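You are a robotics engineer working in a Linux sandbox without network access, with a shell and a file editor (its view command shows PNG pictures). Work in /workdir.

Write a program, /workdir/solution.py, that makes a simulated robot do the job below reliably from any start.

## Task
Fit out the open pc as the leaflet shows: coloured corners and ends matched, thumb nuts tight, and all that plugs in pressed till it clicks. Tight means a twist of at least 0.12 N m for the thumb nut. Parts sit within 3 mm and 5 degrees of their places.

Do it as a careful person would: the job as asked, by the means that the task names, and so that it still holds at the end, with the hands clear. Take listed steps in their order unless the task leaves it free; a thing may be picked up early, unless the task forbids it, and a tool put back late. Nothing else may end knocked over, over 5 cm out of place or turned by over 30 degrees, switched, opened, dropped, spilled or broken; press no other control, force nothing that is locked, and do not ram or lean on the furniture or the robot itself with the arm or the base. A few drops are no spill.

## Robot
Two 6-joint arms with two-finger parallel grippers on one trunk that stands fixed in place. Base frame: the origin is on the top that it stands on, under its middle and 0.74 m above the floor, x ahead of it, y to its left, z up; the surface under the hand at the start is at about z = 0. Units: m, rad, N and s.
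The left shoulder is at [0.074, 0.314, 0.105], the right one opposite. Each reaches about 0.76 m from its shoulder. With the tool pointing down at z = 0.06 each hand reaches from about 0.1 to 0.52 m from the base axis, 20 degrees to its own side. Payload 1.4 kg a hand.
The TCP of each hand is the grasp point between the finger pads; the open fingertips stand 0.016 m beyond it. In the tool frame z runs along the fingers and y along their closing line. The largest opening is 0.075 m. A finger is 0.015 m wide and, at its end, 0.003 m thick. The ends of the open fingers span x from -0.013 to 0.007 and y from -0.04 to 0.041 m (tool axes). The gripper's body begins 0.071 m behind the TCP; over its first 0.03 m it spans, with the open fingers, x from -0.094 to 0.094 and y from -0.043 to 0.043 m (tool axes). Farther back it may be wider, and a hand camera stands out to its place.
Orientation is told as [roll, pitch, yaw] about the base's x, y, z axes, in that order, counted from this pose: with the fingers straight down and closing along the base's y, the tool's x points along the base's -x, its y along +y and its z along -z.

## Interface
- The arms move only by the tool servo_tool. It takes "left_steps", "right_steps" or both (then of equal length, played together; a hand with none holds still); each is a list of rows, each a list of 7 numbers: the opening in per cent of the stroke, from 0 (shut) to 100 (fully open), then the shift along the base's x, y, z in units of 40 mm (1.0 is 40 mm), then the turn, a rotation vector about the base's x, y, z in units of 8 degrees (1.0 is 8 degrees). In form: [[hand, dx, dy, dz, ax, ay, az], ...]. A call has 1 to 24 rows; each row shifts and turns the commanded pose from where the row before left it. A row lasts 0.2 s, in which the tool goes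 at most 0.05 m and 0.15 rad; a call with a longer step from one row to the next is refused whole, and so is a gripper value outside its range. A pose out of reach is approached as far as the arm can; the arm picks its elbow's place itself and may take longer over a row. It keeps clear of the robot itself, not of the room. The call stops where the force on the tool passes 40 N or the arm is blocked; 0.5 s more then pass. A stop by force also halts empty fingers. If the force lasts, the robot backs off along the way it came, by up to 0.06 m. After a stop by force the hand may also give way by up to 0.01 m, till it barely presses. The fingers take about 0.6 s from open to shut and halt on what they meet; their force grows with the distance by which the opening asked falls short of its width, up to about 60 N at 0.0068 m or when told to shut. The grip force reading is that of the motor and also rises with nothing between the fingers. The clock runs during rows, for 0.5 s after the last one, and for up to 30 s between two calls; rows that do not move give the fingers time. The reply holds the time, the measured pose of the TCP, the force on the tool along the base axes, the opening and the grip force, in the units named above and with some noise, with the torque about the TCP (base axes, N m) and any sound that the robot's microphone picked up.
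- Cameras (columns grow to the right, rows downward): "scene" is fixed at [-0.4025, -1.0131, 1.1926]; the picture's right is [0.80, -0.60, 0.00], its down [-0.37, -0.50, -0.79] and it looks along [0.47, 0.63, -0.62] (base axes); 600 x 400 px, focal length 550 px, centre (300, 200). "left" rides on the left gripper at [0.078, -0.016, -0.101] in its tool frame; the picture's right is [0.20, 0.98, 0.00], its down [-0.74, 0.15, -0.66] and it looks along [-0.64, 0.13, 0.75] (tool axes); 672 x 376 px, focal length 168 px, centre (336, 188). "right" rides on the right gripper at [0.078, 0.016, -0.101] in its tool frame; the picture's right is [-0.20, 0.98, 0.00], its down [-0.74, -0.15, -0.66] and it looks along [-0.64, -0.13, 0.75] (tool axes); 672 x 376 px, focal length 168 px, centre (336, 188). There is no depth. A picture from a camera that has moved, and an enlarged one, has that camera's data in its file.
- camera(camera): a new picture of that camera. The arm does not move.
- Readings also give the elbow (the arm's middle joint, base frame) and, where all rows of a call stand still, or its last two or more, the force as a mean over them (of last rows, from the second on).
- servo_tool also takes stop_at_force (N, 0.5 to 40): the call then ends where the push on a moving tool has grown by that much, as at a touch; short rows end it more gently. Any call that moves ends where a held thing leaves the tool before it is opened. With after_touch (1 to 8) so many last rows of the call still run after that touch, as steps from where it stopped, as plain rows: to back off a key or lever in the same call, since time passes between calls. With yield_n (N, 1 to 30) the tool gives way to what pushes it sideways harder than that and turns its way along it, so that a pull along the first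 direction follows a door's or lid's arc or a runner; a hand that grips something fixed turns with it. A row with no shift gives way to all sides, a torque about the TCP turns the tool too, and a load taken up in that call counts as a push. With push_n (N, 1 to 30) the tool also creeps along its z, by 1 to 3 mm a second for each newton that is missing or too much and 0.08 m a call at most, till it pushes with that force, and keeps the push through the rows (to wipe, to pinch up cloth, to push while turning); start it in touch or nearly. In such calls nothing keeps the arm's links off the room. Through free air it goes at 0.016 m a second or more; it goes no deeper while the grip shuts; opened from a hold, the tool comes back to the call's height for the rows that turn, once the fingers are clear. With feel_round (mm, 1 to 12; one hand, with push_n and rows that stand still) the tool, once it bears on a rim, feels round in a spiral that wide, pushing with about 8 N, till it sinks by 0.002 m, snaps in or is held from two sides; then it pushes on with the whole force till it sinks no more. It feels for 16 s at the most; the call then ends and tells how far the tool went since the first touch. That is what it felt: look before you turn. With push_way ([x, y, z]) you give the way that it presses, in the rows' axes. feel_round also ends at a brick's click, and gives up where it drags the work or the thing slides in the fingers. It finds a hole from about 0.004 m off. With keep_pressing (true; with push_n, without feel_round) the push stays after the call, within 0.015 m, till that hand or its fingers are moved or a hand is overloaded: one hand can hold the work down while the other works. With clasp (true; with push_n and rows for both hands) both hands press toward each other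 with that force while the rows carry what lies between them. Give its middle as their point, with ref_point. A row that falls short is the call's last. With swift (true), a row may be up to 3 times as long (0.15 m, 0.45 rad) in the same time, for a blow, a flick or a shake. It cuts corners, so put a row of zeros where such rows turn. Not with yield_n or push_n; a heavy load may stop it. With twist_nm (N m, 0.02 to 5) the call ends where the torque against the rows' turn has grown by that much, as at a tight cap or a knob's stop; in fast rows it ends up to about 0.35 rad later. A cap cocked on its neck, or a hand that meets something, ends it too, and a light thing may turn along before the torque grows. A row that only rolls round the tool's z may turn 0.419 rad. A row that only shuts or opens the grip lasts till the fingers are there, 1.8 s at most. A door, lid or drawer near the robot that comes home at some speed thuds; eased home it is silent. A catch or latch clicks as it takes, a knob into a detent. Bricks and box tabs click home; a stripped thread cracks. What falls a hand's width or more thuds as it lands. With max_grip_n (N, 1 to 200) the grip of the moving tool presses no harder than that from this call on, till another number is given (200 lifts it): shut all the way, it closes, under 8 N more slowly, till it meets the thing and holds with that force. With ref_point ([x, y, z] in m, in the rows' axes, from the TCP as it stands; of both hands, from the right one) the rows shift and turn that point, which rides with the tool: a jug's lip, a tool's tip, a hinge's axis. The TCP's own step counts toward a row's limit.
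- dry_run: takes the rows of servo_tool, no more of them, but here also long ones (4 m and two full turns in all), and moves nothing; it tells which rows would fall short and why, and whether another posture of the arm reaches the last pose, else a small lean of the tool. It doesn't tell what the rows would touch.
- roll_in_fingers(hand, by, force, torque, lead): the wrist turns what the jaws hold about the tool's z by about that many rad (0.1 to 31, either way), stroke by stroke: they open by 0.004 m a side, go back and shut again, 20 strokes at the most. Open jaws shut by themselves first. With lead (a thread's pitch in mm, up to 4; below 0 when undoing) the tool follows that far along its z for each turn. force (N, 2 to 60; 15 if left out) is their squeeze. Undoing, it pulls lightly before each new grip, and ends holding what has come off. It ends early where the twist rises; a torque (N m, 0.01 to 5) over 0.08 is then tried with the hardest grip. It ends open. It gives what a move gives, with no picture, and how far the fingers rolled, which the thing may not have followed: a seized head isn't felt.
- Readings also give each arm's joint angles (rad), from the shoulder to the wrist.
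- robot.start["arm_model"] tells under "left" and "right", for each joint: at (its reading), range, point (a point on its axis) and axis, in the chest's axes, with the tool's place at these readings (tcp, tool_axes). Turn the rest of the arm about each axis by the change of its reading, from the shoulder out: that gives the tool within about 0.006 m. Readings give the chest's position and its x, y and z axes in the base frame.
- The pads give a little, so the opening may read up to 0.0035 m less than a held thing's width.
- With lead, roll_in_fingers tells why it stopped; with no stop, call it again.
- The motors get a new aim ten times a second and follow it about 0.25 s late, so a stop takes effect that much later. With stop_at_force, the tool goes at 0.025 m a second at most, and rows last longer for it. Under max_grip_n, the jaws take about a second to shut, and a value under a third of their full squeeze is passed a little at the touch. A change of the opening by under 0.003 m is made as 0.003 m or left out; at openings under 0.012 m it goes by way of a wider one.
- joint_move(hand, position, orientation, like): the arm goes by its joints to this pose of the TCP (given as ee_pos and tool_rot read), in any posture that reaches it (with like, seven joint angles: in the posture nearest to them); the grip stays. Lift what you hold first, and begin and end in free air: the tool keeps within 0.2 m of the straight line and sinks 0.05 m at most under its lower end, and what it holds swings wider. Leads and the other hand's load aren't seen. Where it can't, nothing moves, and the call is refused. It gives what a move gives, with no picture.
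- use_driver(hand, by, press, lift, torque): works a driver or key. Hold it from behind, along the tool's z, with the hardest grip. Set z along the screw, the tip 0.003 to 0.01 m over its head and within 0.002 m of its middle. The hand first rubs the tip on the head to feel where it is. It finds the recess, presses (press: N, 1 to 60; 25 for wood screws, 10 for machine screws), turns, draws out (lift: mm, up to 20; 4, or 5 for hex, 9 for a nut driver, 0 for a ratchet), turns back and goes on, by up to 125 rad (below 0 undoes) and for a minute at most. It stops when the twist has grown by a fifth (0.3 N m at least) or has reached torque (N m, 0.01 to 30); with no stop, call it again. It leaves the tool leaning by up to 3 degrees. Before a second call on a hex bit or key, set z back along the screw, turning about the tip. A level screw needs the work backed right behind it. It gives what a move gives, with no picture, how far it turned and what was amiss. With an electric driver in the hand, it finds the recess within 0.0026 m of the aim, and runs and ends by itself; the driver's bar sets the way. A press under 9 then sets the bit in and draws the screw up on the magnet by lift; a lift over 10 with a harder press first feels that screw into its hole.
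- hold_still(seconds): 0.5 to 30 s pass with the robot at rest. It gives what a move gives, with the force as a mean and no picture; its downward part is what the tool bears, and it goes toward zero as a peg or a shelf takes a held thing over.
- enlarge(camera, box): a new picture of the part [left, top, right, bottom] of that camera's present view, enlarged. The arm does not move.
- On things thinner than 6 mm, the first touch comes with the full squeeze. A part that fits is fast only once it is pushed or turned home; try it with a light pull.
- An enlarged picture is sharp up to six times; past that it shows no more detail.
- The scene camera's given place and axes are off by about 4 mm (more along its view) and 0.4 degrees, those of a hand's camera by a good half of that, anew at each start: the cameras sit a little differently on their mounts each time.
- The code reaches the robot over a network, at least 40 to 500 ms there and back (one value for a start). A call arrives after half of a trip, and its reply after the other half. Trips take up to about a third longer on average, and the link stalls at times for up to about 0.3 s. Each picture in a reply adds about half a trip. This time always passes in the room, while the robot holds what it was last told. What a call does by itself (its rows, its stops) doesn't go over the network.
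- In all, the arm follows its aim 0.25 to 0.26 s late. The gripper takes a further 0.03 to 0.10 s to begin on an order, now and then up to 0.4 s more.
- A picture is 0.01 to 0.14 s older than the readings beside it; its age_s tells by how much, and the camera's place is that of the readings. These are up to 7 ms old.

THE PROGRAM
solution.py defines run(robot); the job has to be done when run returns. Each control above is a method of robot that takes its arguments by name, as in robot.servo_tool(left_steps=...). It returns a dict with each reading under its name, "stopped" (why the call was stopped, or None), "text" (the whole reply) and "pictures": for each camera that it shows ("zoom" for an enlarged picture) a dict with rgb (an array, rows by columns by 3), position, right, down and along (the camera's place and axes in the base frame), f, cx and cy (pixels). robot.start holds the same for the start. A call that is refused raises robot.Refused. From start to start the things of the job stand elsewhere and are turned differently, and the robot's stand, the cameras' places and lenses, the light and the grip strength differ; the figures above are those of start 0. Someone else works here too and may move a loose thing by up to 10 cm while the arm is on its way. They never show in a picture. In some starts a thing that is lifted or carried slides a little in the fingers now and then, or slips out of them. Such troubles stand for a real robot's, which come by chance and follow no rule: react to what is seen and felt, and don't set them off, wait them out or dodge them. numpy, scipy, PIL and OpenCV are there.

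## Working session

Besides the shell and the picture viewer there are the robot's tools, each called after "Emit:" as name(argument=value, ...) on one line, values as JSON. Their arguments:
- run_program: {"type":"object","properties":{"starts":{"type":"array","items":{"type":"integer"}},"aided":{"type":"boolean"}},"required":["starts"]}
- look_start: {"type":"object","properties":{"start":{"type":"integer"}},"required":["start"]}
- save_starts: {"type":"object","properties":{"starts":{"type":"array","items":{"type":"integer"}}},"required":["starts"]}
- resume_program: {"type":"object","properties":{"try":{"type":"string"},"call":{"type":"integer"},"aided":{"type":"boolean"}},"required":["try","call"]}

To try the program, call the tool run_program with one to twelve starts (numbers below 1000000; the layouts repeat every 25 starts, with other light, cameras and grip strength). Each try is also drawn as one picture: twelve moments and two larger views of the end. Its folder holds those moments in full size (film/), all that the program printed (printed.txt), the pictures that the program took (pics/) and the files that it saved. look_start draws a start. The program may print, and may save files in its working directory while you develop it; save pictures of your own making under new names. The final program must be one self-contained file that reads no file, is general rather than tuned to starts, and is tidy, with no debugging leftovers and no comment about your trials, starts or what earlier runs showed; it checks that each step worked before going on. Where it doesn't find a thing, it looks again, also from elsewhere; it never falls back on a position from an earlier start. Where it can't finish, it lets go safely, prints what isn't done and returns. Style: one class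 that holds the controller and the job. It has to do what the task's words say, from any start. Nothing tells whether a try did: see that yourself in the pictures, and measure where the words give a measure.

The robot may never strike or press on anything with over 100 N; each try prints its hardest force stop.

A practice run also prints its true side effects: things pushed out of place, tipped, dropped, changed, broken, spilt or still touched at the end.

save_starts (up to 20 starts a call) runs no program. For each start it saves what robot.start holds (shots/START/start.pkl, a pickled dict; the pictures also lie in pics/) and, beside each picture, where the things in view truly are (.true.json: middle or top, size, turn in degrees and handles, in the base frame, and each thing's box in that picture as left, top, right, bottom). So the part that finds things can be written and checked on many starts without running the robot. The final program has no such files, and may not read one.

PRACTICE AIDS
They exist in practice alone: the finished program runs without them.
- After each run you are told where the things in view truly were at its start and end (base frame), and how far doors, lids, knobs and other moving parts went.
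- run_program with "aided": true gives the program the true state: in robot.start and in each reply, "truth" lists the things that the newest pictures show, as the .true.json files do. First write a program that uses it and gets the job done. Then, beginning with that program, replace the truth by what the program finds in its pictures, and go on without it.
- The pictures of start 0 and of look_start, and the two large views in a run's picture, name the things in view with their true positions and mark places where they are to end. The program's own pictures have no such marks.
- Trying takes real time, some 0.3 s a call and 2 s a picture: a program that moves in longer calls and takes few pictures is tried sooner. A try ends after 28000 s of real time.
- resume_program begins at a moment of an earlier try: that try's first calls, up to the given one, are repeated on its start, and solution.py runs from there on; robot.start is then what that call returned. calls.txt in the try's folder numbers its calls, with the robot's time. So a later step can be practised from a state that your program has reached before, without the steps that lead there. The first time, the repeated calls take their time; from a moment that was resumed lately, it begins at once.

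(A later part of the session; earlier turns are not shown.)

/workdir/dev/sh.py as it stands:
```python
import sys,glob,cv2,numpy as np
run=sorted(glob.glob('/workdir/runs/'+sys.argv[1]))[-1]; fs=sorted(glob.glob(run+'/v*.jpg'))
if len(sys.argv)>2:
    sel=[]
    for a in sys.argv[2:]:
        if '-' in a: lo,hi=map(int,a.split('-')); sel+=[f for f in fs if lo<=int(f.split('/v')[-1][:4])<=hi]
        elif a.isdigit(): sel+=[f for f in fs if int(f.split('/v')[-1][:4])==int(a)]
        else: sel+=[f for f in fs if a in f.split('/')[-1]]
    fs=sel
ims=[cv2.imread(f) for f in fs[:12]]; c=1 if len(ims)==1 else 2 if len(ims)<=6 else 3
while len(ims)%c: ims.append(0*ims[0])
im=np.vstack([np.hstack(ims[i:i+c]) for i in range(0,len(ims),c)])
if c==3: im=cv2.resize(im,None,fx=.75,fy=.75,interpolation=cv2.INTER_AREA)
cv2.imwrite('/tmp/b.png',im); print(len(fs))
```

```bash
cd /workdir && for r in runs/046_start* runs/047_start*; do echo "$r: $(awk '/^==/{s=$2; m=($3=="memory")} m&&/pressed/{printf "%s:%s/%s%s ", s, $3, $(NF-1), substr($NF,1,1)} m&&/touch.*click/{printf "%s:touchclick ", s} m&&/plan.*insert/{a=$(NF-1); if(a!=b){printf "%s ",a; b=a}}' $r/log.txt)"; done | cut -c1-220; grep -n "MOST_LEAD" -B2 -A12 src/e_arm.py | head -90
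```

```text
runs/046_start62: left 
runs/046_start63: left 6.0:35/31.6]c 6.1:8/7.8]c 
runs/046_start64: left 6.1:27/]c 
runs/046_start65: left 6.0:41/]s 6.0:27/23.8]c 6.1:22/18.7]c 
runs/046_start66: left 6.0:22/20.1]c 6.1:31/25.8]c 
runs/046_start67: right 6.0:27/]c 6.1:27/23.5]c 
runs/046_start68: left 6.1:22/18.1]c 
runs/046_start69: left 6.0:27/23.7]c 6.1:22/]c 
runs/046_start70: left 6.0:35/30.8]c 6.1:27/]c 
runs/046_start71: left 6.0:38/]c 
runs/046_start72: left 6.0:41/36.1]s 6.0:44/-0.2]s 6.0:8/7.6]c 
runs/046_start73: left 6.0:22/20.1]c 6.1:41/0.2]s 
runs/047_start74: left 6.0:27/24.4]c 6.1:27/25.5]c 
runs/047_start75: left 6.0:27/23.7]c 6.1:31/27.9]c 
runs/047_start76: right 6.0:44/36.9]s 6.0:27/22.7]c 6.1:27/21.7]c 
runs/047_start77: left 6.0:35/29.9]c 6.1:22/20.1]c 
runs/047_start78: left 6.1:27/24.5]c 
runs/047_start79: left 6.0:22/18.2]c 6.1:31/26.2]c 
runs/047_start80: left 6.0:41/35.8]s 6.0:27/]c 6.1:27/24.6]c 
runs/047_start81: left 6.0:22/19.3]c 6.1:35/29.9]c 
runs/047_start82: left 6.0:41/-2.2]s 6.0:41/1.5]s 6.0:41/36.2]s 6.0:41/36.6]s 
runs/047_start83: left 6.0:35/-1.6]s 6.0:35/-1.5]s 6.0:38/-0.1]s 6.0:touchclick 6.1:35/-1.4]s 
runs/047_start84: left 6.1:27/23.4]c 
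runs/047_start85: left 6.1:22/19.5]c 
5-JOINT_HIGH = np.array([3.019, 2.059, 3.054, 1.536, 2.84, 2.059])
6-STIFFNESS = np.array([80, 80, 80, 10, 10, 10])    # N m for each rad by which a joint trails its command
7:MOST_LEAD = np.array([0.19, 0.19, 0.19, 0.32, 0.4, 0.4])    # beyond which the robot takes an arm to be blocked
8-FRICTION = np.array([0.5, 0.9, 1.2, 0.11, 0.08, 0.1])    # N m
9-PLAY = np.array([2, 0.4, 0.2, 0.2, 0.4, 0.3]) * 1e-3    # how far each link trails its motor
10-SAG = np.array([0, 0, 0, 0.054, 0.054, 0.054])    # rad for each m of lever of the gripper's weight
11-UPPER_ARM, FOREARM, WRIST = 0.264, (0.245, 0.0, 0.06), 0.074
12-TCP_FROM_WRIST = np.array([0.044, 0.0, 0.1662])
13-STROKE = 0.075
14-TIP = 0.016    # from the TCP to the fingertips
15-PAD = np.array([0.0, 0.0, 0.009])    # where the fingers bear on a part
16-SLACK = 0.005    # between each open finger and a part
17-
18-
19-def shoulder(side):
```

```bash
cd /workdir && cat > /tmp/mem.py <<'E'
import re,glob,sys
for f in sorted(glob.glob('runs/04[5-7]_start*/log.txt')):
    sec=None; seen=None; pr=[]
    for l in open(f):
        if l.startswith('=='): sec=l.split()[1]; mem='memory' in l; continue
        if sec is None or not mem: continue
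        if ' seen [' in l: seen=re.sub(r'\s+',' ',l[l.index('seen')+5:].split(' F ')[0]); pr=[]
        if ' press ' in l and 'moved' in l: pr.append(re.sub(r'\s+',' ',l[l.index('moved')+6:].split(' F ')[0]))
        if 'pressed' in l:
            print(f[5:16],sec,l.split()[2],l.split()[-1][:1],seen,'|',pr[min(2,len(pr)-1)],pr[min(3,len(pr)-1)] )
E
python3 /tmp/mem.py | cut -c1-150; grep -n "memory" runs/047_start82/printed.txt | head; python3 dev/sh.py 047_start82 1172 1242
```

```text
045_start25 6.0 27 c [ 0.2 -0.2 0.2 -0.8 -0.4 2.7] height 3.0 | [ 3.3 2.1 -4.1] [ 3.8 2.6 -6. ]
045_start25 6.1 38 s [ 0.4 1.3 -0.2 -0.5 1.7 3. ] height 4.6 | [-0.3 -0. -3.7] [-1.5 0.7 -6.2]
045_start25 6.1 50 s [ 0.5 1.4 -0.1 -0.6 1.8 2.9] height 4.5 | [-0.5 -0.3 -3.8] [-2.4 0.7 -6.4]
045_start26 6.0 44 s [-0.2 0.6 0.1 -1. 0. 2.4] height 3.2 | [ 2.8 -1.5 -4.4] [ 3.1 -1.6 -6. ]
045_start26 6.0 44 c [ 0.3 0. 0.1 -0.8 0.4 3.4] height 3.4 | [ 2.1 -0.4 -5.8] [ 2.4 -0.4 -6.7]
045_start26 6.1 27 c [ 0.1 -0.4 -0. 0.7 -0.1 2.8] height 3.3 | [-1.7 1. -4.2] [-2.9 0.6 -7.7]
045_start28 6.0 22 c [ 0.7 -0.2 0.2 -1. -0.4 2.5] height 2.9 | [ 2.1 1.5 -3.3] [ 2.1 1.5 -3.3]
045_start28 6.1 16 c [ 0.4 -0.6 0.2 -0.8 0.3 1.4] height 2.1 | [ 2.3 -0.5 -2.1] [ 2.3 -0.5 -2.1]
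045_start29 6.0 27 c [-0.1 0.1 0.4 0.4 0.7 2.7] height 2.9 | [-0.4 -1. -2.7] [-0.6 -1. -4.8]
045_start29 6.1 27 c [ 3.9 -0.2 0.4 -0. 2.5 3. ] height 3.5 | [ 0.3 -1.5 -2.5] [ 0.3 -1. -4.8]
045_start34 6.0 8 c [ 0.8 -0.2 0. -1. -0.2 2.5] height 2.8 | [ 2.8 1.1 -1.2] [ 2.8 1.1 -1.2]
045_start34 6.1 41 s [ 0.3 1. -0.1 0.8 2.2 2.7] height 3.8 | [-1.1 -1.2 -3.5] [-1.9 -1. -4.8]
045_start34 6.1 41 s [ 0.5 1.6 -0.2 0.8 3.2 2.8] height 4.7 | [-1.6 -1.1 -3.2] [-3.3 -0. -5.5]
045_start34 6.1 41 s [-0.8 -0.1 -0. 0.3 -3. 0.6] height 0.8 | [-4.1 1.8 -4.3] [-4.8 2.1 -6.1]
045_start36 6.0 27 c [ 0.5 0.1 0.4 -1.3 0.3 2.1] height 2.3 | [ 1.2 -1.1 -2.2] [ 1.5 -1.1 -4. ]
045_start36 6.1 27 c [ 0.4 0.3 0.3 -0.3 0.1 2.6] height 3.0 | [ 0.6 -0.1 -2.3] [ 0.7 -0.1 -4.4]
045_start39 6.0 27 c [-0.3 0.3 0.1 0.3 -0.4 2.3] height 2.7 | [-2. 1. -2.7] [-3.8 1.1 -5.7]
045_start39 6.1 27 c [ 0.7 -0.1 0. -0.8 -0.6 2.5] height 2.6 | [ 0.9 1.8 -2.4] [ 0.6 1.7 -4.7]
046_start63 6.0 35 c [-0.4 -0.7 0.2 0.7 0.1 3.1] height 3.9 | [-2.8 1. -3.1] [-4.6 1.9 -5.7]
046_start63 6.1 8 c [ 0.3 0.2 0.4 -1.2 -0.1 2.1] height 2.3 | [ 2.2 0.8 -0.8] [ 2.2 0.8 -0.8]
046_start64 6.1 27 c [ 0.6 -0.1 0.2 0.3 0.2 2.8] height 2.9 | [ 0. -0.8 -3. ] [-0.8 -1. -5.4]
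046_start65 6.0 41 s [ 0.2 -0.6 0.4 0.3 1. 2.2] height 3.0 | [-2.1 -1.2 -2.6] [-3.7 -0.1 -4.8]
046_start65 6.0 27 c [ 0.5 0.5 0.4 -0. 0.3 3.1] height 3.7 | [-2. 0.7 -3.6] [-2.2 0.8 -6. ]
046_start65 6.1 22 c [-0.3 -0.1 0.4 -0.2 0. 2.3] height 2.4 | [ 1.4 0.8 -2.7] [ 1.4 0.8 -2.7]
046_start66 6.0 22 c [-0. -0.5 0.1 0.6 -0.2 2.5] height 3.1 | [-2.5 0.1 -3.9] [-2.5 0.1 -3.9]
046_start66 6.1 31 c [ 0.4 -0.1 0.2 0.3 -0. 3.3] height 3.5 | [ 0.3 0.6 -2.4] [ 0.2 0.8 -3. ]
046_start67 6.0 27 c [ 0.3 -0.4 0.1 0.1 -0.4 2.5] height 3.0 | [-1.2 0.6 -3.3] [-2.9 0.2 -7.5]
046_start67 6.1 27 c [ 0.3 -0.4 -0.1 0.1 -0.7 2.4] height 3.0 | [-0.2 1.3 -2.8] [-0.2 1.2 -5.8]
046_start68 6.1 22 c [ 0.5 -0.7 0.1 -0.1 -0.4 2.4] height 3.3 | [ 1.2 1.8 -4.7] [ 1.2 1.8 -4.7]
046_start69 6.0 27 c [ 0.6 -0.4 0.2 0.7 0.3 1.5] height 2.0 | [-2.6 -0.5 -3.4] [-4.3 0.1 -5.3]
046_start69 6.1 22 c [-0.2 -0.4 0.1 -0.4 -1.3 1.5] height 1.9 | [ 0.5 2.2 -4.2] [ 0.5 2.2 -4.2]
046_start70 6.0 35 c [-0.4 0.5 0.1 0.1 0.8 3.3] height 4.0 | [-0.9 -2. -2.1] [-1.6 -1.7 -4.2]
046_start70 6.1 27 c [ 0.4 0.2 0.2 0.8 -0. 2.4] height 2.6 | [-1.1 0.6 -1.9] [-2.4 1.2 -5. ]
046_start71 6.0 38 c [-0. -0.3 0.3 -0. -0.3 3. ] height 3.4 | [ 0.4 2.2 -3.6] [-0.7 3. -5.5]
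046_start72 6.0 41 s [-0.4 1.1 -0.1 -1.7 -0.9 2.9] height 4.2 | [ 0.6 1.8 -2.9] [ 0.3 1.7 -3.9]
046_start72 6.0 44 s [-1.2 0.8 0. -1.3 -0.7 2.8] height 3.7 | [ 0.3 1.9 -2.5] [-0.2 1.5 -3.5]
046_start72 6.0 8 c [-0. -0.5 0.2 0.7 0.5 1.7] height 2.3 | [-1.5 -1.2 -0.8] [-1.5 -1.2 -0.8]
046_start73 6.0 22 c [ 0.2 0.2 0.3 0.5 -0.2 2.1] height 2.4 | [-2.8 1.7 -4. ] [-2.8 1.7 -4. ]
046_start73 6.1 41 s [-0.6 -0.6 0.4 0.8 -0.5 3.4] height 4.1 | [-0.3 1.8 -3.2] [-0.9 3. -5.5]
047_start74 6.0 27 c [-0.1 0.3 0.1 -0.4 0.4 3. ] height 3.4 | [ 0.1 -0.9 -1. ] [ 0.3 -1. -1.7]
047_start74 6.1 27 c [ 0. -0.9 0.1 0.4 -0.7 3. ] height 4.1 | [ 0. 1.4 -1.5] [-0.3 1.4 -1.8]
047_start75 6.0 27 c [ 0.1 -0. -0.1 -0.1 0. 2.4] height 2.4 | [ 1.5 0.1 -3.9] [ 1.8 -0.1 -6.1]
047_start75 6.1 31 c [-0.2 -0.6 0.2 -0.1 -0.1 1.8] height 2.5 | [ 1. 2. -3.5] [ 0.8 1.8 -4.4]
047_start76 6.0 44 s [ 0.5 -0.2 0.1 -0.8 0. 3.4] height 3.6 | [ 0.1 -1.5 -4.1] [-0.3 -1.5 -7. ]
047_start76 6.0 27 c [-0. 0.2 0.2 -0.9 -0.4 2.9] height 3.1 | [-1.3 0.3 -4.7] [-1.7 0.7 -7.6]
047_start76 6.1 27 c [ 0.4 -0.5 0. 0.4 -0.4 3.1] height 3.7 | [-0.7 1. -4.2] [-1.6 0.8 -7. ]
047_start77 6.0 35 c [-1. -0.6 0.2 -0.2 -0.3 3.3] height 4.1 | [-0. 1.8 -2.9] [-0.3 2.3 -3.9]
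047_start77 6.1 22 c [-0.6 -0.2 0.3 -0.1 -0.5 2.5] height 2.7 | [ 1.5 1.4 -3.1] [ 1.5 1.4 -3.1]
047_start78 6.1 27 c [ 0.2 -0.6 0.2 0.2 -0.1 2.6] height 3.3 | [ 1.6 0.7 -2.8] [ 1.9 0.6 -4.5]
047_start79 6.0 22 c [3.3 0. 0.2 0.9 2.6 3.5] height 3.7 | [-1.1 -0.6 -4.2] [-1.1 -0.6 -4.2]
047_start79 6.1 31 c [-0.5 -0.1 0.1 0.4 -0.3 3. ] height 3.2 | [-0. 0.8 -2.7] [-1.5 1.6 -4.8]
047_start80 6.0 41 s [-0.5 -1.2 0.2 0.1 -0.1 2.7] height 4.1 | [-0.1 1.9 -3.1] [-1.6 2.7 -5.3]
047_start80 6.0 27 c [-0.2 -0.1 0.3 0.1 0.1 3.2] height 3.3 | [-0.5 1.1 -3.7] [-0.4 2.5 -6.8]
047_start80 6.1 27 c [ 0.3 0.2 0.3 -0.4 0.3 3. ] height 3.2 | [ 1.7 1. -3.9] [ 1.9 1. -5.4]
047_start81 6.0 22 c [ 0.3 0. -0.1 0.4 -0.1 3. ] height 3.0 | [-2.9 1.8 -5.7] [-2.9 1.8 -5.7]
047_start81 6.1 35 c [-0.7 -0.5 0.3 0.9 -0.1 2.5] height 3.1 | [-4.5 -0.1 -4.9] [-5.2 1.3 -7.2]
047_start82 6.0 41 s [ 0.2 -0.7 0.3 0.7 0.5 2.8] height 3.7 | [-3.8 -0.9 -2.9] [-5.5 0.4 -6.1]
047_start82 6.0 41 s [ 0.3 -1.2 0.2 1.2 0.4 2.5] height 4.0 | [-3.9 -0.3 -3. ] [-4.9 0.5 -4.6]
047_start82 6.0 41 s [-0.1 -1.2 0.4 1.8 0.9 2.4] height 3.7 | [-2.1 -1.1 -2.2] [-3.2 -0.7 -4.2]
047_start82 6.0 41 s [-0.3 -1.4 0.1 1.3 -0.1 2.6] height 4.2 | [-2.5 0.6 -2.7] [-3.2 1.6 -4.2]
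047_start83 6.0 35 s [-0.9 -0.9 0.2 1.1 -0.7 2.4] height 3.5 | [-3.2 3. -5.4] [-3.3 3.8 -6.8]
047_start83 6.0 35 s [-0.7 -1.3 0.2 0.8 -1.1 2. ] height 3.6 | [-1.9 4.4 -4.9] [-1.6 5. -6.3]
047_start83 6.0 38 s [ 0.1 -0.3 0.1 -0.2 -0.1 2.2] height 2.5 | [-0.1 0.9 -3.7] [-1.1 2. -6. ]
047_start83 6.1 35 s [-0.1 -1.3 0.1 -0.4 -1.2 2.3] height 3.8 | [ 0.1 3.9 -3.8] [-0.8 4.8 -6.2]
047_start84 6.1 27 c [ 0.1 0.1 0.3 -0.7 -0.2 2.1] height 2.3 | [ 1.9 1.9 -2.6] [ 2.4 2.4 -4.7]
047_start85 6.1 22 c [ 0.3 -0.3 0.4 -1.2 -0.7 3. ] height 3.4 | [ 1.8 2. -3.4] [ 1.8 2. -3.4]
6
```

View /tmp/b.png

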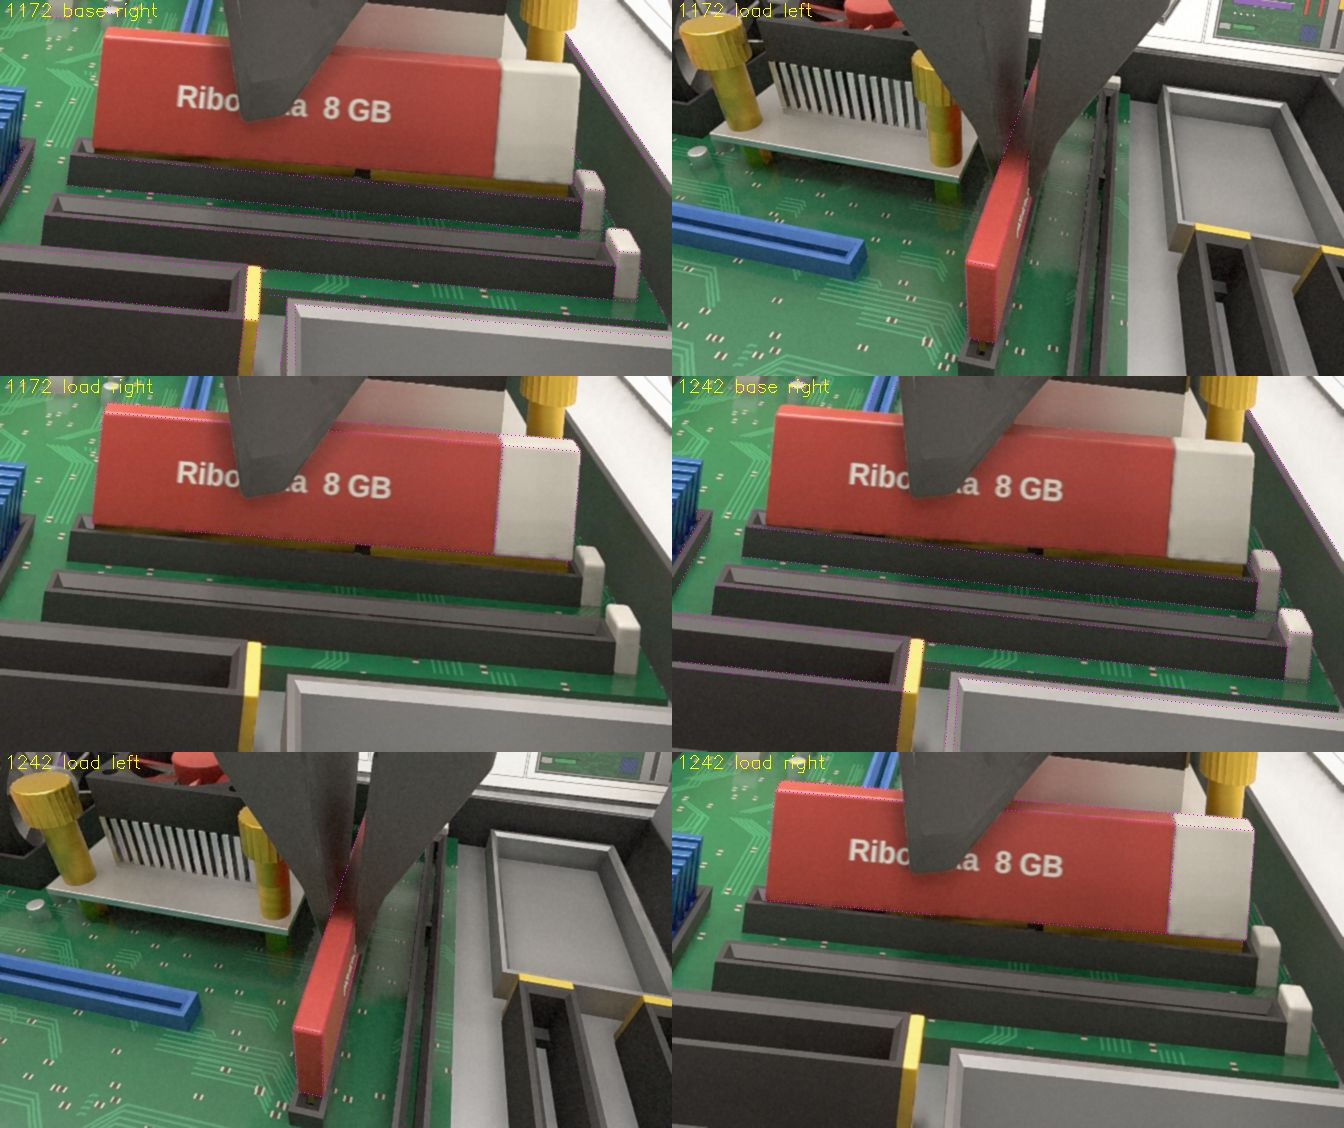

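```bash
cd /workdir && cat exp/dev.py | head -120; ls dev; sed -n 1186,1190p runs/047_start82/calls.txt | cut -c1-200
```

```text
# ---- development harness
import pickle as _pk, time as _tm, os as _os, sys as _sys, resource as _rs, glob as _gl, zlib as _zl, traceback as _tb
np.set_printoptions(precision=1, suppress=True, linewidth=200)
class Counter:
    def __init__(s, robot, n=0): s.r=robot; s.n=n; s.start=robot.start; s.Refused=robot.Refused; s.t=0; s.truth={}
    def __getattr__(s, k):
        f=getattr(s.r,k)
        def call(**a):
            s.n+=1
            if s.n>min(CAP): raise Budget('calls')
            r=f(**a); s.t=r.get('time_s',s.t)
            if r.get('heard') and r['heard']!='snap': print('[%d] HEARD'%s.n,r['heard'])
            if r.get('stopped'): print('[%d] STOPPED'%s.n,r['stopped'])
            if 'truth' in r: s.truth=r['truth']
            return r
        return call
def bare(shapes):
    keep=[(s,s.templates) for s in shapes]
    for s in shapes: s.templates={}
    return keep
def save(a, name):
    if not hasattr(a.robot,'n'): return
    d=dict(a.__dict__); d['robot']=d['levels']=None
    keep=bare(list({id(s):s for s in [a.pc.shape]+[k.shape for k in a.kinds]+[t.shape for t in a.things]}.values()))
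    open(f'state_{a.robot.n:04d}_{name}.pkl','wb').write(_zl.compress(_pk.dumps((d, a.robot.n)),1))
    for s,t in keep: s.templates=t
def restore(robot, path):
    raw=open(sorted(_gl.glob(path if path[0]=='/' else '/workdir/runs/'+path))[-1],'rb').read()
    d,n=_pk.loads(raw if raw[0]==0x80 else _zl.decompress(raw)); a=Assembler.__new__(Assembler); a.__dict__=d; a.robot=Counter(robot,n); CUR[0]=a
    a.kinds=part_kinds(); new={k.name:k for k in a.kinds+holder_kinds()}; a.pc.shape=pc_shape(); a.pc.kind=None; a.pc.__dict__.setdefault('astray',False)
    for t in a.things:
        if t.kind: t.kind=tumbled(new[t.kind.name]) if t.kind.leans>1 else new[t.kind.name]; t.shape=t.kind.shape
        t.__dict__.setdefault('last',None); t.__dict__.setdefault('doubted',[]); t.__dict__.setdefault('misses',0); t.__dict__.setdefault('merit',0.3); t.__dict__.setdefault('seat',None)
    for arm in a.arms: arm.__dict__.setdefault('trim',np.zeros(6)); arm.__dict__.setdefault('droop',np.zeros(6))
    for arm in a.arms:
        if arm.load: arm.load.__dict__.setdefault('refused',False); arm.load.__dict__.setdefault('found',0)
    d.setdefault('clicks',0); d['setbacks']=d.get('setbacks') or []; d.setdefault('attempt',None); d.setdefault('clutter',np.where(a.ground>a.fixtures,a.ground,0)[::2,::2])
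    a.chart(); return a
def plot(a, name='map.png'):
    im=relief(a.scene(),a.ground)[...,0]/1e4; im=cv2.applyColorMap(np.uint8(np.clip(np.sqrt(im/.1),0,1)*255),cv2.COLORMAP_TURBO)
    y=int((a.pc.pose[1,3]-MAP_LOW[1])/CELL); cv2.imwrite(name,im[90:460,max(0,y-290):y+290][::-1,::-1])
FORCE_MODE=[None]; LEVEL=1.5; CUR=[None]; LOG=[None]; KEEP=True
def trace(*a,level=1):
    if level<=LEVEL: print('[%d]'%(CUR[0].robot.n if CUR[0] and hasattr(CUR[0].robot,'n') else 0),*a)
AUDIT=[]
def audit(arm,reply):
    if not reply['stopped'] and not any('out of reach' in k for k in reply):
        e=gap(arm.aim,chain(arm.side,arm.joints).tool); _pk.dump((CUR[0].robot.n,arm.side,unchain(arm.side,arm.aim),arm.joints,arm.force,arm.torque,arm.load and arm.load.part.kind.name),open('raw.pk','ab')); AUDIT.append((length(e[3:])/MM,length(e[:3])/DEG))
        trace('audit',np.array(AUDIT[-1]),level=3)
class Budget(Exception): pass
CAP=[10**9,10**9]
def steps(a,b): return gap(a,b)*np.repeat([1/DEG,1/MM],3)
def name_of(shape):
    a=CUR[0]
    return 'pc' if shape is a.pc.shape else next((t.kind.name if t.kind else 'leaflet' for t in a.things if t.shape is shape),None)
def shot(views,shape,frame,others,name):
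    n=CUR[0].robot.n
    for k,view in enumerate(views):
        im=(255*(view.rgb/255.)**0.7).astype(np.uint8)
        for p in outline(view,[(s,inverse(view.pose)@f) for s,f in [(shape,frame)]+view.own+others],1500,4).pixels: im[int(p[1]),int(p[0])]=(255,0,255)
        im=np.ascontiguousarray(im[::-1,::-1,::-1]); cv2.putText(im,'%d %s %s'%(n,name,view.arm.name),(4,16),0,0.6,(0,255,255),1); cv2.imwrite('v%04d_%s%d.jpg'%(n,name,k),im,[1,80])
    if KEEP:
        vs=[dict(rgb=cv2.imencode('.jpg',v.rgb,[1,95])[1],pose=v.pose,tool=v.tool,joints=v.joints,white=v.white,f=v.f,centre=v.centre,size=v.size,arm=v.arm.name) for v in views]
        arms=[dict(joints=x.joints,play=x.play,width=x.width) for x in CUR[0].arms]
        _pk.dump(dict(n=n,name=name,views=vs,arms=arms,shape=name_of(shape),frame=frame,others=[(name_of(s),f) for s,f in others]),open('views.pk','ab'))
def keep_views(a,views,part):
    name='stockviews.pk' if part is None else 'lookviews_%04d_%d.pk'%(a.robot.n,[t is part for t in a.things].index(True))
    _pk.dump([dict(rgb=cv2.imencode('.jpg',v.rgb,[1,93])[1],pose=v.pose,tool=v.tool,joints=v.joints,white=v.white,f=v.f,centre=v.centre,size=v.size,arm=v.arm.name,own=[f for s,f in v.own]) for v in views],open(name,'wb'))
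    if part is not None: save(a,'look')
def pick_test(a,name,xy,total):
    parts=[t for t in a.things if t.kind and t.kind.name==name and t.pose is not None]; part=min(parts,key=lambda t:length(t.pose[:2,3]*1e3-xy))
    for t in parts:
        if t is not part: t.kind=Record(**{**vars(t.kind),'name':'spare'})
    CAP[0]=a.robot.n+total; print('== pick',name); k=part.kind
    try: a.persist(lambda: a.advance(k,k.seats[0]) or any(x.load for x in a.arms)); r='held'
    except (Trouble,Budget) as e: r=repr(e)
    CAP[0]=10**9
    return '%s %s at %d/%d; '%(name,r,a.robot.n,len(a.setbacks))
def job(a, only=None, per=450, total=10**9):
    """All steps not yet done; goes on after a failed one."""
    out=[]; CAP[1]=a.robot.n+total
    for i,k in enumerate(a.kinds):
        for j,seat in enumerate(k.seats):
            there=[t for t in a.things if t.kind and t.kind.name==k.name and t.seat is not None and np.abs(t.seat-seat).max()<.005]
            if (only and (i,j) not in only and i not in only) or (there and (not k.proud or getattr(there[0],'tight',0))): continue
            if a.robot.n>=CAP[1] or any(x.load for x in a.arms): continue
            n=a.robot.n; print('== %d.%d'%(i,j),k.name); CAP[0]=n+per
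            try:
                a.persist(a.advance,k,seat); out.append('%d.%d:%d%s'%(i,j,a.robot.n-n,'/%d'%len(a.setbacks) if a.setbacks else ''))
                for t in a.things: t.tight=t.seat is not None
            except Exception as e:
                print('FAILED',k.name,repr(e)); out.append('%d.%d:%s'%(i,j,'CAP' if isinstance(e,Budget) else 'FAIL' if isinstance(e,Trouble) else 'CRASH'))
                if not isinstance(e,(Trouble,Budget)): print(_tb.format_exc()[-1100:])
                CAP[0]=a.robot.n+60; CAP[1]+=60*(a.robot.n>CAP[1]); stop=isinstance(e,Budget) and a.robot.n>CAP[1]-61
                try: a.let_go()
                except Exception: print(_tb.format_exc()[-600:])
                if stop: CAP[1]=0
            save(a,'after_%d_%d'%(i,j))
    CAP[:]=10**9,10**9
    a.recover()
    print('audit pct 50 90 99', np.percentile(AUDIT,[50,90,99],axis=0).T.ravel())
    return 'RESULT '+' '.join(out)+' calls %d time %.0f cpu %.0f'%(a.robot.n,a.robot.t,_tm.process_time())
def quietly(f):
    old=_sys.stdout; _sys.stdout=open('log.txt','w',1)
    try: r=f()
    except Exception: r=_tb.format_exc()[-900:]; print(r)
    else: print(r)
    _sys.stdout=old; print(r)
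def fresh(robot,only=None,**k):
    a=CUR[0]=Assembler(Counter(robot)); a.wake(); a.persist(a.get_ready); plot(a); save(a,'stock')
    print('pc',a.pc.pose[:2,3]*1e3,' '.join('%s %.2f'%(t.kind.name[:4],t.merit) for t in a.things if t.kind))
    return job(a,only,**k)
def which(robot):
    import json
    pos=np.array(robot.start['pictures']['scene']['position'])
    table=json.load(open('/workdir/dev/starts.json'))
    L=min(table,key=lambda k:length(np.array(table[k])-pos))
    return int(L) if length(np.array(table[L])-pos)<2e-4 else None
def known(robot):
all.py
ba.py
base.py
cov.py
cov.sh
det.py
ed.py
ff.py
fr.py
fr2.py
kin1.py
kin2.py
kin3.py
kin4.py
kin5.py
kin6.py
lg.sh
lib.py
mock.py
mont.py
mp.py
paint.py
pc_cams.pkl
pc_cams2.pkl
pf.py
pf2.py
pf3.py
pick.py
presses.py
raw.py
refit.py
reg.py
sec.sh
sh.py
st.py
starts.json
sv.py
t.py
tab.py
views.py
why.py
1186 2754.0 s enlarge
1187 2756.7 s servo_tool
1188 2758.8 s servo_tool
1189 2760.8 s servo_tool
1190 2762.9 s servo_tool
```

```bash
cd /workdir && sed -n 120,140p exp/dev.py; cat exp/t1.py; cat dev/raw.py; cat dev/all.py; cat src/l_look.py
```

```text
def known(robot):
    L=which(robot)
    f=sorted(_gl.glob('/workdir/runs/*_start%s/state_*stock.pkl'%L))[-1]
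    a=restore(robot,f); a.robot.n=0; a.start_no=int(L)
    keep=[(arm.given_mount,arm.mount) for arm in a.arms]; a.note(robot.start)
    for arm in a.arms: arm.aim=read_pose(robot.start,arm.name); arm.opening=STROKE
    a.wake()
    for arm,(g,m) in zip(a.arms,keep): arm.given_mount,arm.mount=g,m
    return a
def go(robot):
    a=known(robot)
    return job(a,[0,1,(2,0),(2,1)] if a.start_no in (31,40,23,27) else [6,(9,0),(9,1),7],260,430)
def run(robot):
    quietly(lambda: go(robot))
exec(open('/workdir/dev/all.py').read())
def raws(run,lo=0,hi=1e9):
    f=open('/workdir/runs/'+run+'/raw.pk','rb')
    while True:
        try: r=pickle.load(f)
        except EOFError: return
        if lo<=r[0]<=hi: yield r
if __name__=='__main__' and len(sys.argv)>3:
    run=sys.argv[1]; a=load('*_'+run.split('_')[1]+'/state_*stock.pkl'); ref=np.array(eval(sys.argv[4]))*MM if len(sys.argv)>4 else 0
    for n,side,cmd,q,F,T,name in raws(run,int(sys.argv[2]),int(sys.argv[3])):
        x=a.arms[side<0]; t=a.links(x,q).tool; p=apply(inverse(a.pc.pose),apply(t,[0,0,0.035]))-ref
        print(n,'LR'[side<0],p*1e3,'lead',np.round((cmd-q)*1e3).astype(int),'q',np.round(q*1e3%100).astype(int),'F',F)
import glob,sys,pickle,json,os,time
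exec(compile(''.join(open(f).read() for f in sorted(glob.glob(os.environ.get('SRC','/workdir/src')+'/*.py')))+open('/workdir/exp/dev.py').read(),'/tmp/all.py','exec'))
open('/tmp/all.py','w').write(''.join(open(f).read() for f in sorted(glob.glob(os.environ.get('SRC','/workdir/src')+'/*.py')))+open('/workdir/exp/dev.py').read())
class Dummy: start=None; Refused=Exception
def load(pattern): return restore(Dummy(),sorted(glob.glob('/workdir/runs/'+pattern))[-1])
def draw(view,scene,most=3000,im=None,gamma=0.7,spacing=3,col=(255,0,255)):
    im=(255*(view.rgb/255.)**gamma).astype(np.uint8) if im is None else im
    for p in outline(view,[(s,inverse(view.pose)@f) for s,f in scene],most,spacing).pixels: im[int(p[1]),int(p[0])]=col
    return im
def grid(ims,cols=3,name='/tmp/b.png',sc=1):
    ims=list(ims)
    while len(ims)%cols: ims.append(0*ims[0])
    im=np.vstack([np.hstack(ims[i:i+cols]) for i in range(0,len(ims),cols)])
    cv2.imwrite(name,(im if sc==1 else cv2.resize(im,None,fx=sc,fy=sc,interpolation=cv2.INTER_AREA))[...,::-1])
def truth(start):
    T=[]
    for f in glob.glob(f'/workdir/shots/{start%25}/pics/*.true.json'):
        T+=[t for t in json.load(open(f))['things'] if not any(u['name']==t['name'] and u['centre']==t['centre'] for u in T)]
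    return T
def check(a,start):
    T=truth(start); out=[]; P=[t for t in a.things if t.kind and t.pose is not None]
    A=[];B=[]
    for t in P:
        c=[u['centre'] for u in T if u['name'].endswith(t.kind.name)]; m=apply(t.pose,t.shape.middle)
        if c and length(np.array(c)-m).min()<.05: A.append(m); B.append(c[length(np.array(c)-m).argmin()])
    A=np.array(A);B=np.array(B); s=least_squares(lambda x:(apply(pose(spin(Z,x[0]),[x[1],x[2],0]),A)-B).ravel(),[0,0,0],loss='soft_l1',f_scale=.003).x; W=pose(spin(Z,s[0]),[s[1],s[2],0])
    for t in a.things:
        if not t.kind: out.append('leaf%s'%np.round((inverse(a.pc.pose)@t.pose)[:2,3]*1e3)); continue
        if t.pose is None: out.append(t.kind.name[:4]+' NONE'); continue
        c=[u['centre'] for u in T if u['name'].endswith(t.kind.name)]; m=apply(W@t.pose,t.shape.middle); e=length(np.array(c)-m).min()*1e3 if c else 999
        if 'holder' in t.kind.name: out.append('%s %d'%(t.kind.name[:4],math.atan2(t.pose[1,0],t.pose[0,0])/DEG)); continue
        if e>7 or t.seen.merit<.15: out.append('%s %.2f %s'%(t.kind.name[:4],t.seen.merit,'%.0f'%e if e<30 else np.round(m*1e3)))
    print(start,' | '.join(out))
def shots(run,lo=0,hi=1e9,name=None):
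    f=open(sorted(glob.glob('/workdir/runs/'+run))[-1]+'/views.pk','rb')
    while True:
        try: d=pickle.load(f)
        except EOFError: return
        if d['n']>hi: return
        if d['n']>=lo and (name is None or d['name']==name): yield d
_ST={}
def unshot(run,d):
    """views, shape name, frame and others of a kept shot"""
    if run not in _ST: _ST[run]=load(run+'/state_*stock.pkl')
    a=CUR[0]=_ST[run]
    for arm,s in zip(a.arms,d['arms']): arm.__dict__.update(s)
    S={'pc':a.pc.shape,'leaflet':leaflet_shape(),**{k.name:k.shape for k in a.kinds+_HK}}
    V=[]
    for v in d['views']:
        v=Record(**v); v.arm=a.arms[v.arm=='right']; v.rgb=cv2.imdecode(v.rgb,1); v.own=a.robot_scene(v.arm,v.tool); V.append(v)
    if len(V)>1: V[1].own[1]=(V[1].own[1][0],V[0].tool)
    return V,[(S[n],f) for n,f in d['others'] if n in S]
_HK=holder_kinds()

    # ------------------------------------------------------------ looking closely

    def look_over(self, arm, shape, frame, spare):
        return self.look_at(arm, apply(frame, shape.bulk[0].points), spare)

    def post_witness(self, arm, shape, frame):
        """Brings the other hand to where its camera sees a shape from the side; gives a list of the hands that see it."""
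        other, links = self.other(arm), self.links(arm, arm.joints)
        points = apply(frame, shape.skin[::len(shape.skin) // 20 + 1])
        middle = points.mean(0)
        joints = self.viewpoints(other, np.tile(middle, (6000, 1)), (0.18, 0.55), 0.35 if middle[Z] < 0.1 else -0.2)[:400]
        sights = (self.links(other, joints).tool @ other.mount)[:, :3, 3] - middle
        lines = points + np.geomspace(0.008, 0.16, 8)[:, None, None, None] * unit(sights)[:, None]
        free = (room_over(self.levels, lines) >= 0) & (room_along(*links.points[2:4], lines) > 0.04)
        tool = frame @ inverse(arm.load.pose) if arm.load else links.tool
        free &= room_beside(hand_solids(arm.side, round(arm.width, 3)), apply(inverse(tool), lines)) > 0
        parallax = length(np.cross(unit(sights), unit((links.tool @ arm.mount)[:3, 3] - middle)))
        worth = free.all(0).mean(1) * parallax * (0.7 + np.abs(unit(sights) @ links.tool[:3, Y]))
        worth /= np.maximum(length(sights), 0.28)
        best = np.argsort(-worth)[:200]
        room = self.room_for(other, joints[best]) if len(best) else worth
        costs = np.where(room > 0.04, -worth[best] * np.minimum(room + 0.05, 0.12), np.inf)
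        if any(self.visit(other, goal, 3) for goal in joints[best[cheapest(costs)[:4]]]):
            return [arm, other]
        trace('NO WITNESS', len(joints))  #dbg
        return [arm]

    def inspect(self, arm, part):
        """Tells from close by where a resting part is; gives its pose as this hand sees it, or None where it lies far off."""
        kind, before = part.kind, part.pose
        look = lambda hands: self.prepare([self.look_over(hand, part.shape, before, 0.02) for hand in hands], [part])
        views, others = look([arm]), self.scene([part])
        if unhidden(views[0], apply(before, part.shape.skin)) < 0.6:
            views += look(self.post_witness(arm, part.shape, before)[1:])
            self.park(self.other(arm))
        best = weigh(views, kind, before, others)
        rivals = [weigh(views, kind, bedded(kind, frame), others) for frame in mistakable(kind, before)]
        if best.merit < 0.3:
            near = lambda points: length(points - apply(before, part.shape.middle)) < 0.04
            rivals.append(detect(views, kind, near, self.present([part]), self.random) or best)
        best = max([best] + rivals, key=lambda seen: credit(kind, seen) * (1.07 if seen is best else 1))
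        trace('inspect', kind.name, 'found %.2f merit %.2f' % (best.found, best.merit), steps(before, best.pose), 'at', best.pose[:3, 3] / MM, 'rivals', ' '.join('%.2f' % (credit(kind, r) / (credit(kind, best) + 1e-6)) for r in rivals))  #dbg
        shot(views, part.shape, best.pose, others, 'inspect')  #dbg
        frame = aligned(kind, bedded(kind, best.pose), before)
        moved = length(apply(frame, part.shape.skin) - apply(before, part.shape.skin)).max()
        if best.merit < (0.13 if moved < 0.02 else 0.2):
            self.lose(part, "is not where it was", doubted=True)
        part.pose, part.merit = frame, best.merit
        if moved < 5 * MM:
            return shifted(part.pose, (apply(best.pose, part.shape.middle) - apply(part.pose, part.shape.middle)))
        return None

    def lose(self, part, why, doubted=False):
        """Strikes off a part's pose, so that it will be looked for, lying any way up."""
        part.last, part.pose, part.seat = apply(part.pose, part.shape.middle), None, None
        part.kind, part.misses = tumbled(part.kind), 0
        part.doubted += [part.last] * doubted
        raise Trouble(f"the {part.kind.name} {why}")

    def miss_load(self, arm):
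        load, arm.load = arm.load, None
        load.part.pose = self.tool(arm) @ load.pose
        self.lose(load.part, "slipped out of the fingers")

    def feel_load(self, arm):
        """Checks that the part is still between the fingers; gives its pose."""
        if arm.load.width > THIN and arm.width < 0.6 * MM:
            self.miss_load(arm)
        arm.load.part.pose = self.tool(arm) @ arm.load.pose
        return arm.load.part.pose

    def fit_load(self, arm, views, others):
        """Tells from these views, its own hand's first, how a part sits in the fingers; only two views show a great change."""
        load, tool = arm.load, views[0].tool
        shape, guess, spread = load.part.shape, tool @ load.pose, slack_of(load.pose)
        seen = fit(views, shape, guess, spread / 6, others, 5)
        if any(unhidden(view, apply(guess, shape.skin)) > 0.4 for view in self.prepare(views[1:])):
            wide = home_in(views, shape, guess, spread, others, self.random, 0.9, slack_of(load.pose, 4), 1.25 if load.sure else 1.1)
            great = length(apply(wide.pose, shape.skin) - apply(guess, shape.skin)).max() > 4 * MM
            if wide.found > (0.4 if great else CLEAR):
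                seen, load.sure = wide, True
        trace('load', load.part.kind.name, 'views %d found %.2f width %.1f' % (len(views), seen.found, arm.width / MM), steps(pose(position=PAD), aligned(load.part.kind, inverse(tool) @ seen.pose, load.pose) @ inverse(load.pose) @ pose(position=PAD)))  #dbg
        shot(views, shape, seen.pose, others, 'load')  #dbg
        load.found = seen.found
        if seen.found > 0.2:
            load.pose = aligned(load.part.kind, inverse(tool) @ seen.pose, load.pose)

    def load_views(self, arm):
        """Pictures of the held part in free air from its own hand and, if there is a place for that, the other."""
        shape, frame = arm.load.part.shape, self.feel_load(arm)
        hands = self.post_witness(arm, shape, frame)
        views = [self.look_over(arm, shape, self.feel_load(arm), 0.015)]
        for other in hands[1:]:
            fingers, tool = fingers_shape(round(arm.width, 4)), views[0].tool
            side = self.look_at(other, np.r_[apply(frame, shape.skin), apply(tool, fingers.skin)], 0.01)
            holder = side.own.pop(1)
            laid = register(side, fingers, tool, apply(tool, PAD), [(shape, frame)], self.random)
            if laid.found > 0.2:
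                move_view(side, laid.shift)
                side.own.append(holder)
                views.append(side)
        return views

    def check_load(self, arm):
        """Looks how the part sits in the fingers, in free air, and from the side too if it shows badly."""
        self.fit_load(arm, [self.look_over(arm, arm.load.part.shape, self.feel_load(arm), 0.015)], self.scene())
        if arm.load.found < 0.25 and arm.load.width > THIN:
            arm.load.sure = False
            self.fit_load(arm, self.load_views(arm), self.scene())

    def show_load(self, arm):
        """Holds the part up between the arms and weighs the ways in which it may sit; puts it down if none fits."""
        load, kind = arm.load, arm.load.part.kind
        options = self.solve(arm, meeting_poses(arm.side)[:600])
        options = options[np.argsort(length(options - arm.joints))[:100]]
        self.park(self.other(arm))
        self.travel(arm, options[np.minimum(self.room_for(arm, options), 0.06).argmax()])
        views = self.load_views(arm)
        self.fit_load(arm, views, [])
        swings = pose(position=PAD) @ pose(spin(Y, np.array([25, -25, 50, -50, 75, -75]) * DEG)) @ pose(position=-PAD)
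        flips = [frame for frame in mistakable(kind, load.pose) if length(gap(load.pose, aligned(kind, frame, load.pose))[:3]) > 1]
        starts, tool = [load.pose, *(swings @ load.pose), *flips], views[0].tool
        fits = [fit(views, kind.shape, tool @ start, slack_of(start) * 2, [], 5) for start in starts]
        credits = np.array([seen.found * seen.count ** 0.35 for seen in fits])
        credits[:1 + len(swings)] *= 0.93 if load.refused and kind.leans > 1 else 1.1
        credits[0] *= 1.05
        best = fits[credits.argmax()]
        trace('shown', kind.name, 'refused' * load.refused, 'found %.2f' % best.found, 'choice', credits.argmax(), ' '.join('%.2f' % c for c in credits / (credits.max() + 1e-9)))  #dbg
        shot(views, kind.shape, best.pose, [], 'shown')  #dbg
        if best.found > 0.2:
            load.pose = aligned(kind, inverse(tool) @ best.pose, load.pose)
        load.sure, load.refused = True, False
        if best.found < 0.2:
            self.put_down(arm)
            self.lose(load.part, "could not be made out in the fingers")

    def move_pc(self, frame):
        """Enters that the PC now stands at this pose, with all that is fitted in it."""
        trace('PC MOVED', steps(self.pc.pose, level(frame)))  #dbg
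        shift = level(frame) @ inverse(self.pc.pose)
        for thing in [self.pc] + [thing for thing in self.things if thing.seat is not None]:
            thing.pose = shift @ thing.pose
        self.chart()

    def seat_views(self, hands, part, place):
        """Pictures of a part and its place in the PC from these hands, each laid onto what the part is fitted to."""
        base = next((t for t in self.things if t.kind and t.kind.name == part.kind.base), self.pc)
        points = np.r_[apply(part.pose, part.shape.skin), apply(self.pc.pose @ place, np.c_[0.05 * np.array(SIGNS), np.zeros(4)])]
        views = []
        for hand in hands:
            view, middle = self.look_at(hand, points, 0.008), apply(self.pc.pose, place[:3, 3])
            eye = view.pose
            if not self.lay_onto(view, base, part, middle):
                if views:
                    break
                self.pc.astray = True
                raise Trouble(f"the seat of the {part.kind.name} could not be made out")
            drift, before = eye @ inverse(view.pose), self.pc.pose
            if not views and length((apply(drift, middle) - middle)[:2]) > 4 * MM:
                self.move_pc(drift @ before)
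                move_view(view, self.pc.pose @ inverse(before))
            views.append(view)
        return views

    def lay_onto(self, view, base, part, point):
        """Lays a view onto a base or, where that leaves doubt, onto the PC with all in it; tells whether it could."""
        hiding = lambda *things: self.scene([part, *things]) + [(part.shape, part.pose)]
        laid = register(view, base.shape, base.pose, point, hiding(base), self.random)
        if laid.found < 0.4 or length(laid.offset) > 4 * MM:
            fitted = [thing for thing in self.things if thing.seat is not None and thing is not part]
            whole = joined(self.pc.shape, [(thing.shape, inverse(self.pc.pose) @ thing.pose) for thing in fitted])
            rival = register(view, whole, self.pc.pose, point, hiding(self.pc, *fitted), self.random)
            if laid.found < CLEAR or (rival.merit > laid.merit and length(rival.offset - laid.offset) > 3 * MM):
                laid = rival
        if laid.found > 0.2:
            move_view(view, laid.shift)
        shot([view], base.shape, base.pose, hiding(base), 'base')  #dbg
        return laid.found > 0.2

    def as_read(self, view, place):
        """A place in the PC as the readings of the arm that took this view have it."""
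        return self.links(view.arm, view.joints).tool @ inverse(view.tool) @ self.pc.pose @ place

    def sight_seat(self, hands, place):
        """Looks at the held part over its place; gives that as the first hand's readings have it."""
        arm = hands[0]
        self.feel_load(arm)
        views = self.seat_views(hands, arm.load.part, place)
        self.fit_load(arm, views, self.scene())
        return self.as_read(views[0], place)

    def check_seated(self, hands, part, place):
        """Looks at a part that was let go in its place; tells by how much it stands too high."""
        views = self.seat_views(hands, part, place)
        others, shape, frame = self.scene([part]), part.shape, self.pc.pose @ place
        spread = about(pose(position=-shape.middle), doubt(1.5, 1.5))
        seen = home_in(views, shape, part.pose, spread, others, self.random, 0.4, 16 * spread, 1.2)
        part.pose = aligned(part.kind, seen.pose, frame)
        off = gap(frame, part.pose)
        trace('seated', part.kind.name, 'views %d found %.2f' % (len(views), seen.found), steps(frame, part.pose))  #dbg
        shot(views, shape, part.pose, others, 'seated')  #dbg
        if seen.found < 0.15:
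            self.lose(part, "is not to be seen in its seat")
        if length(off[3:5]) > 3.5 * MM or length(off[:2]) > part.kind.slant or off[5] > part.kind.proud + 2.2 * MM:
            part.kind, part.seat = tumbled(part.kind), None
            raise Trouble(f"the {part.kind.name} does not sit well")
        return off[5]
```

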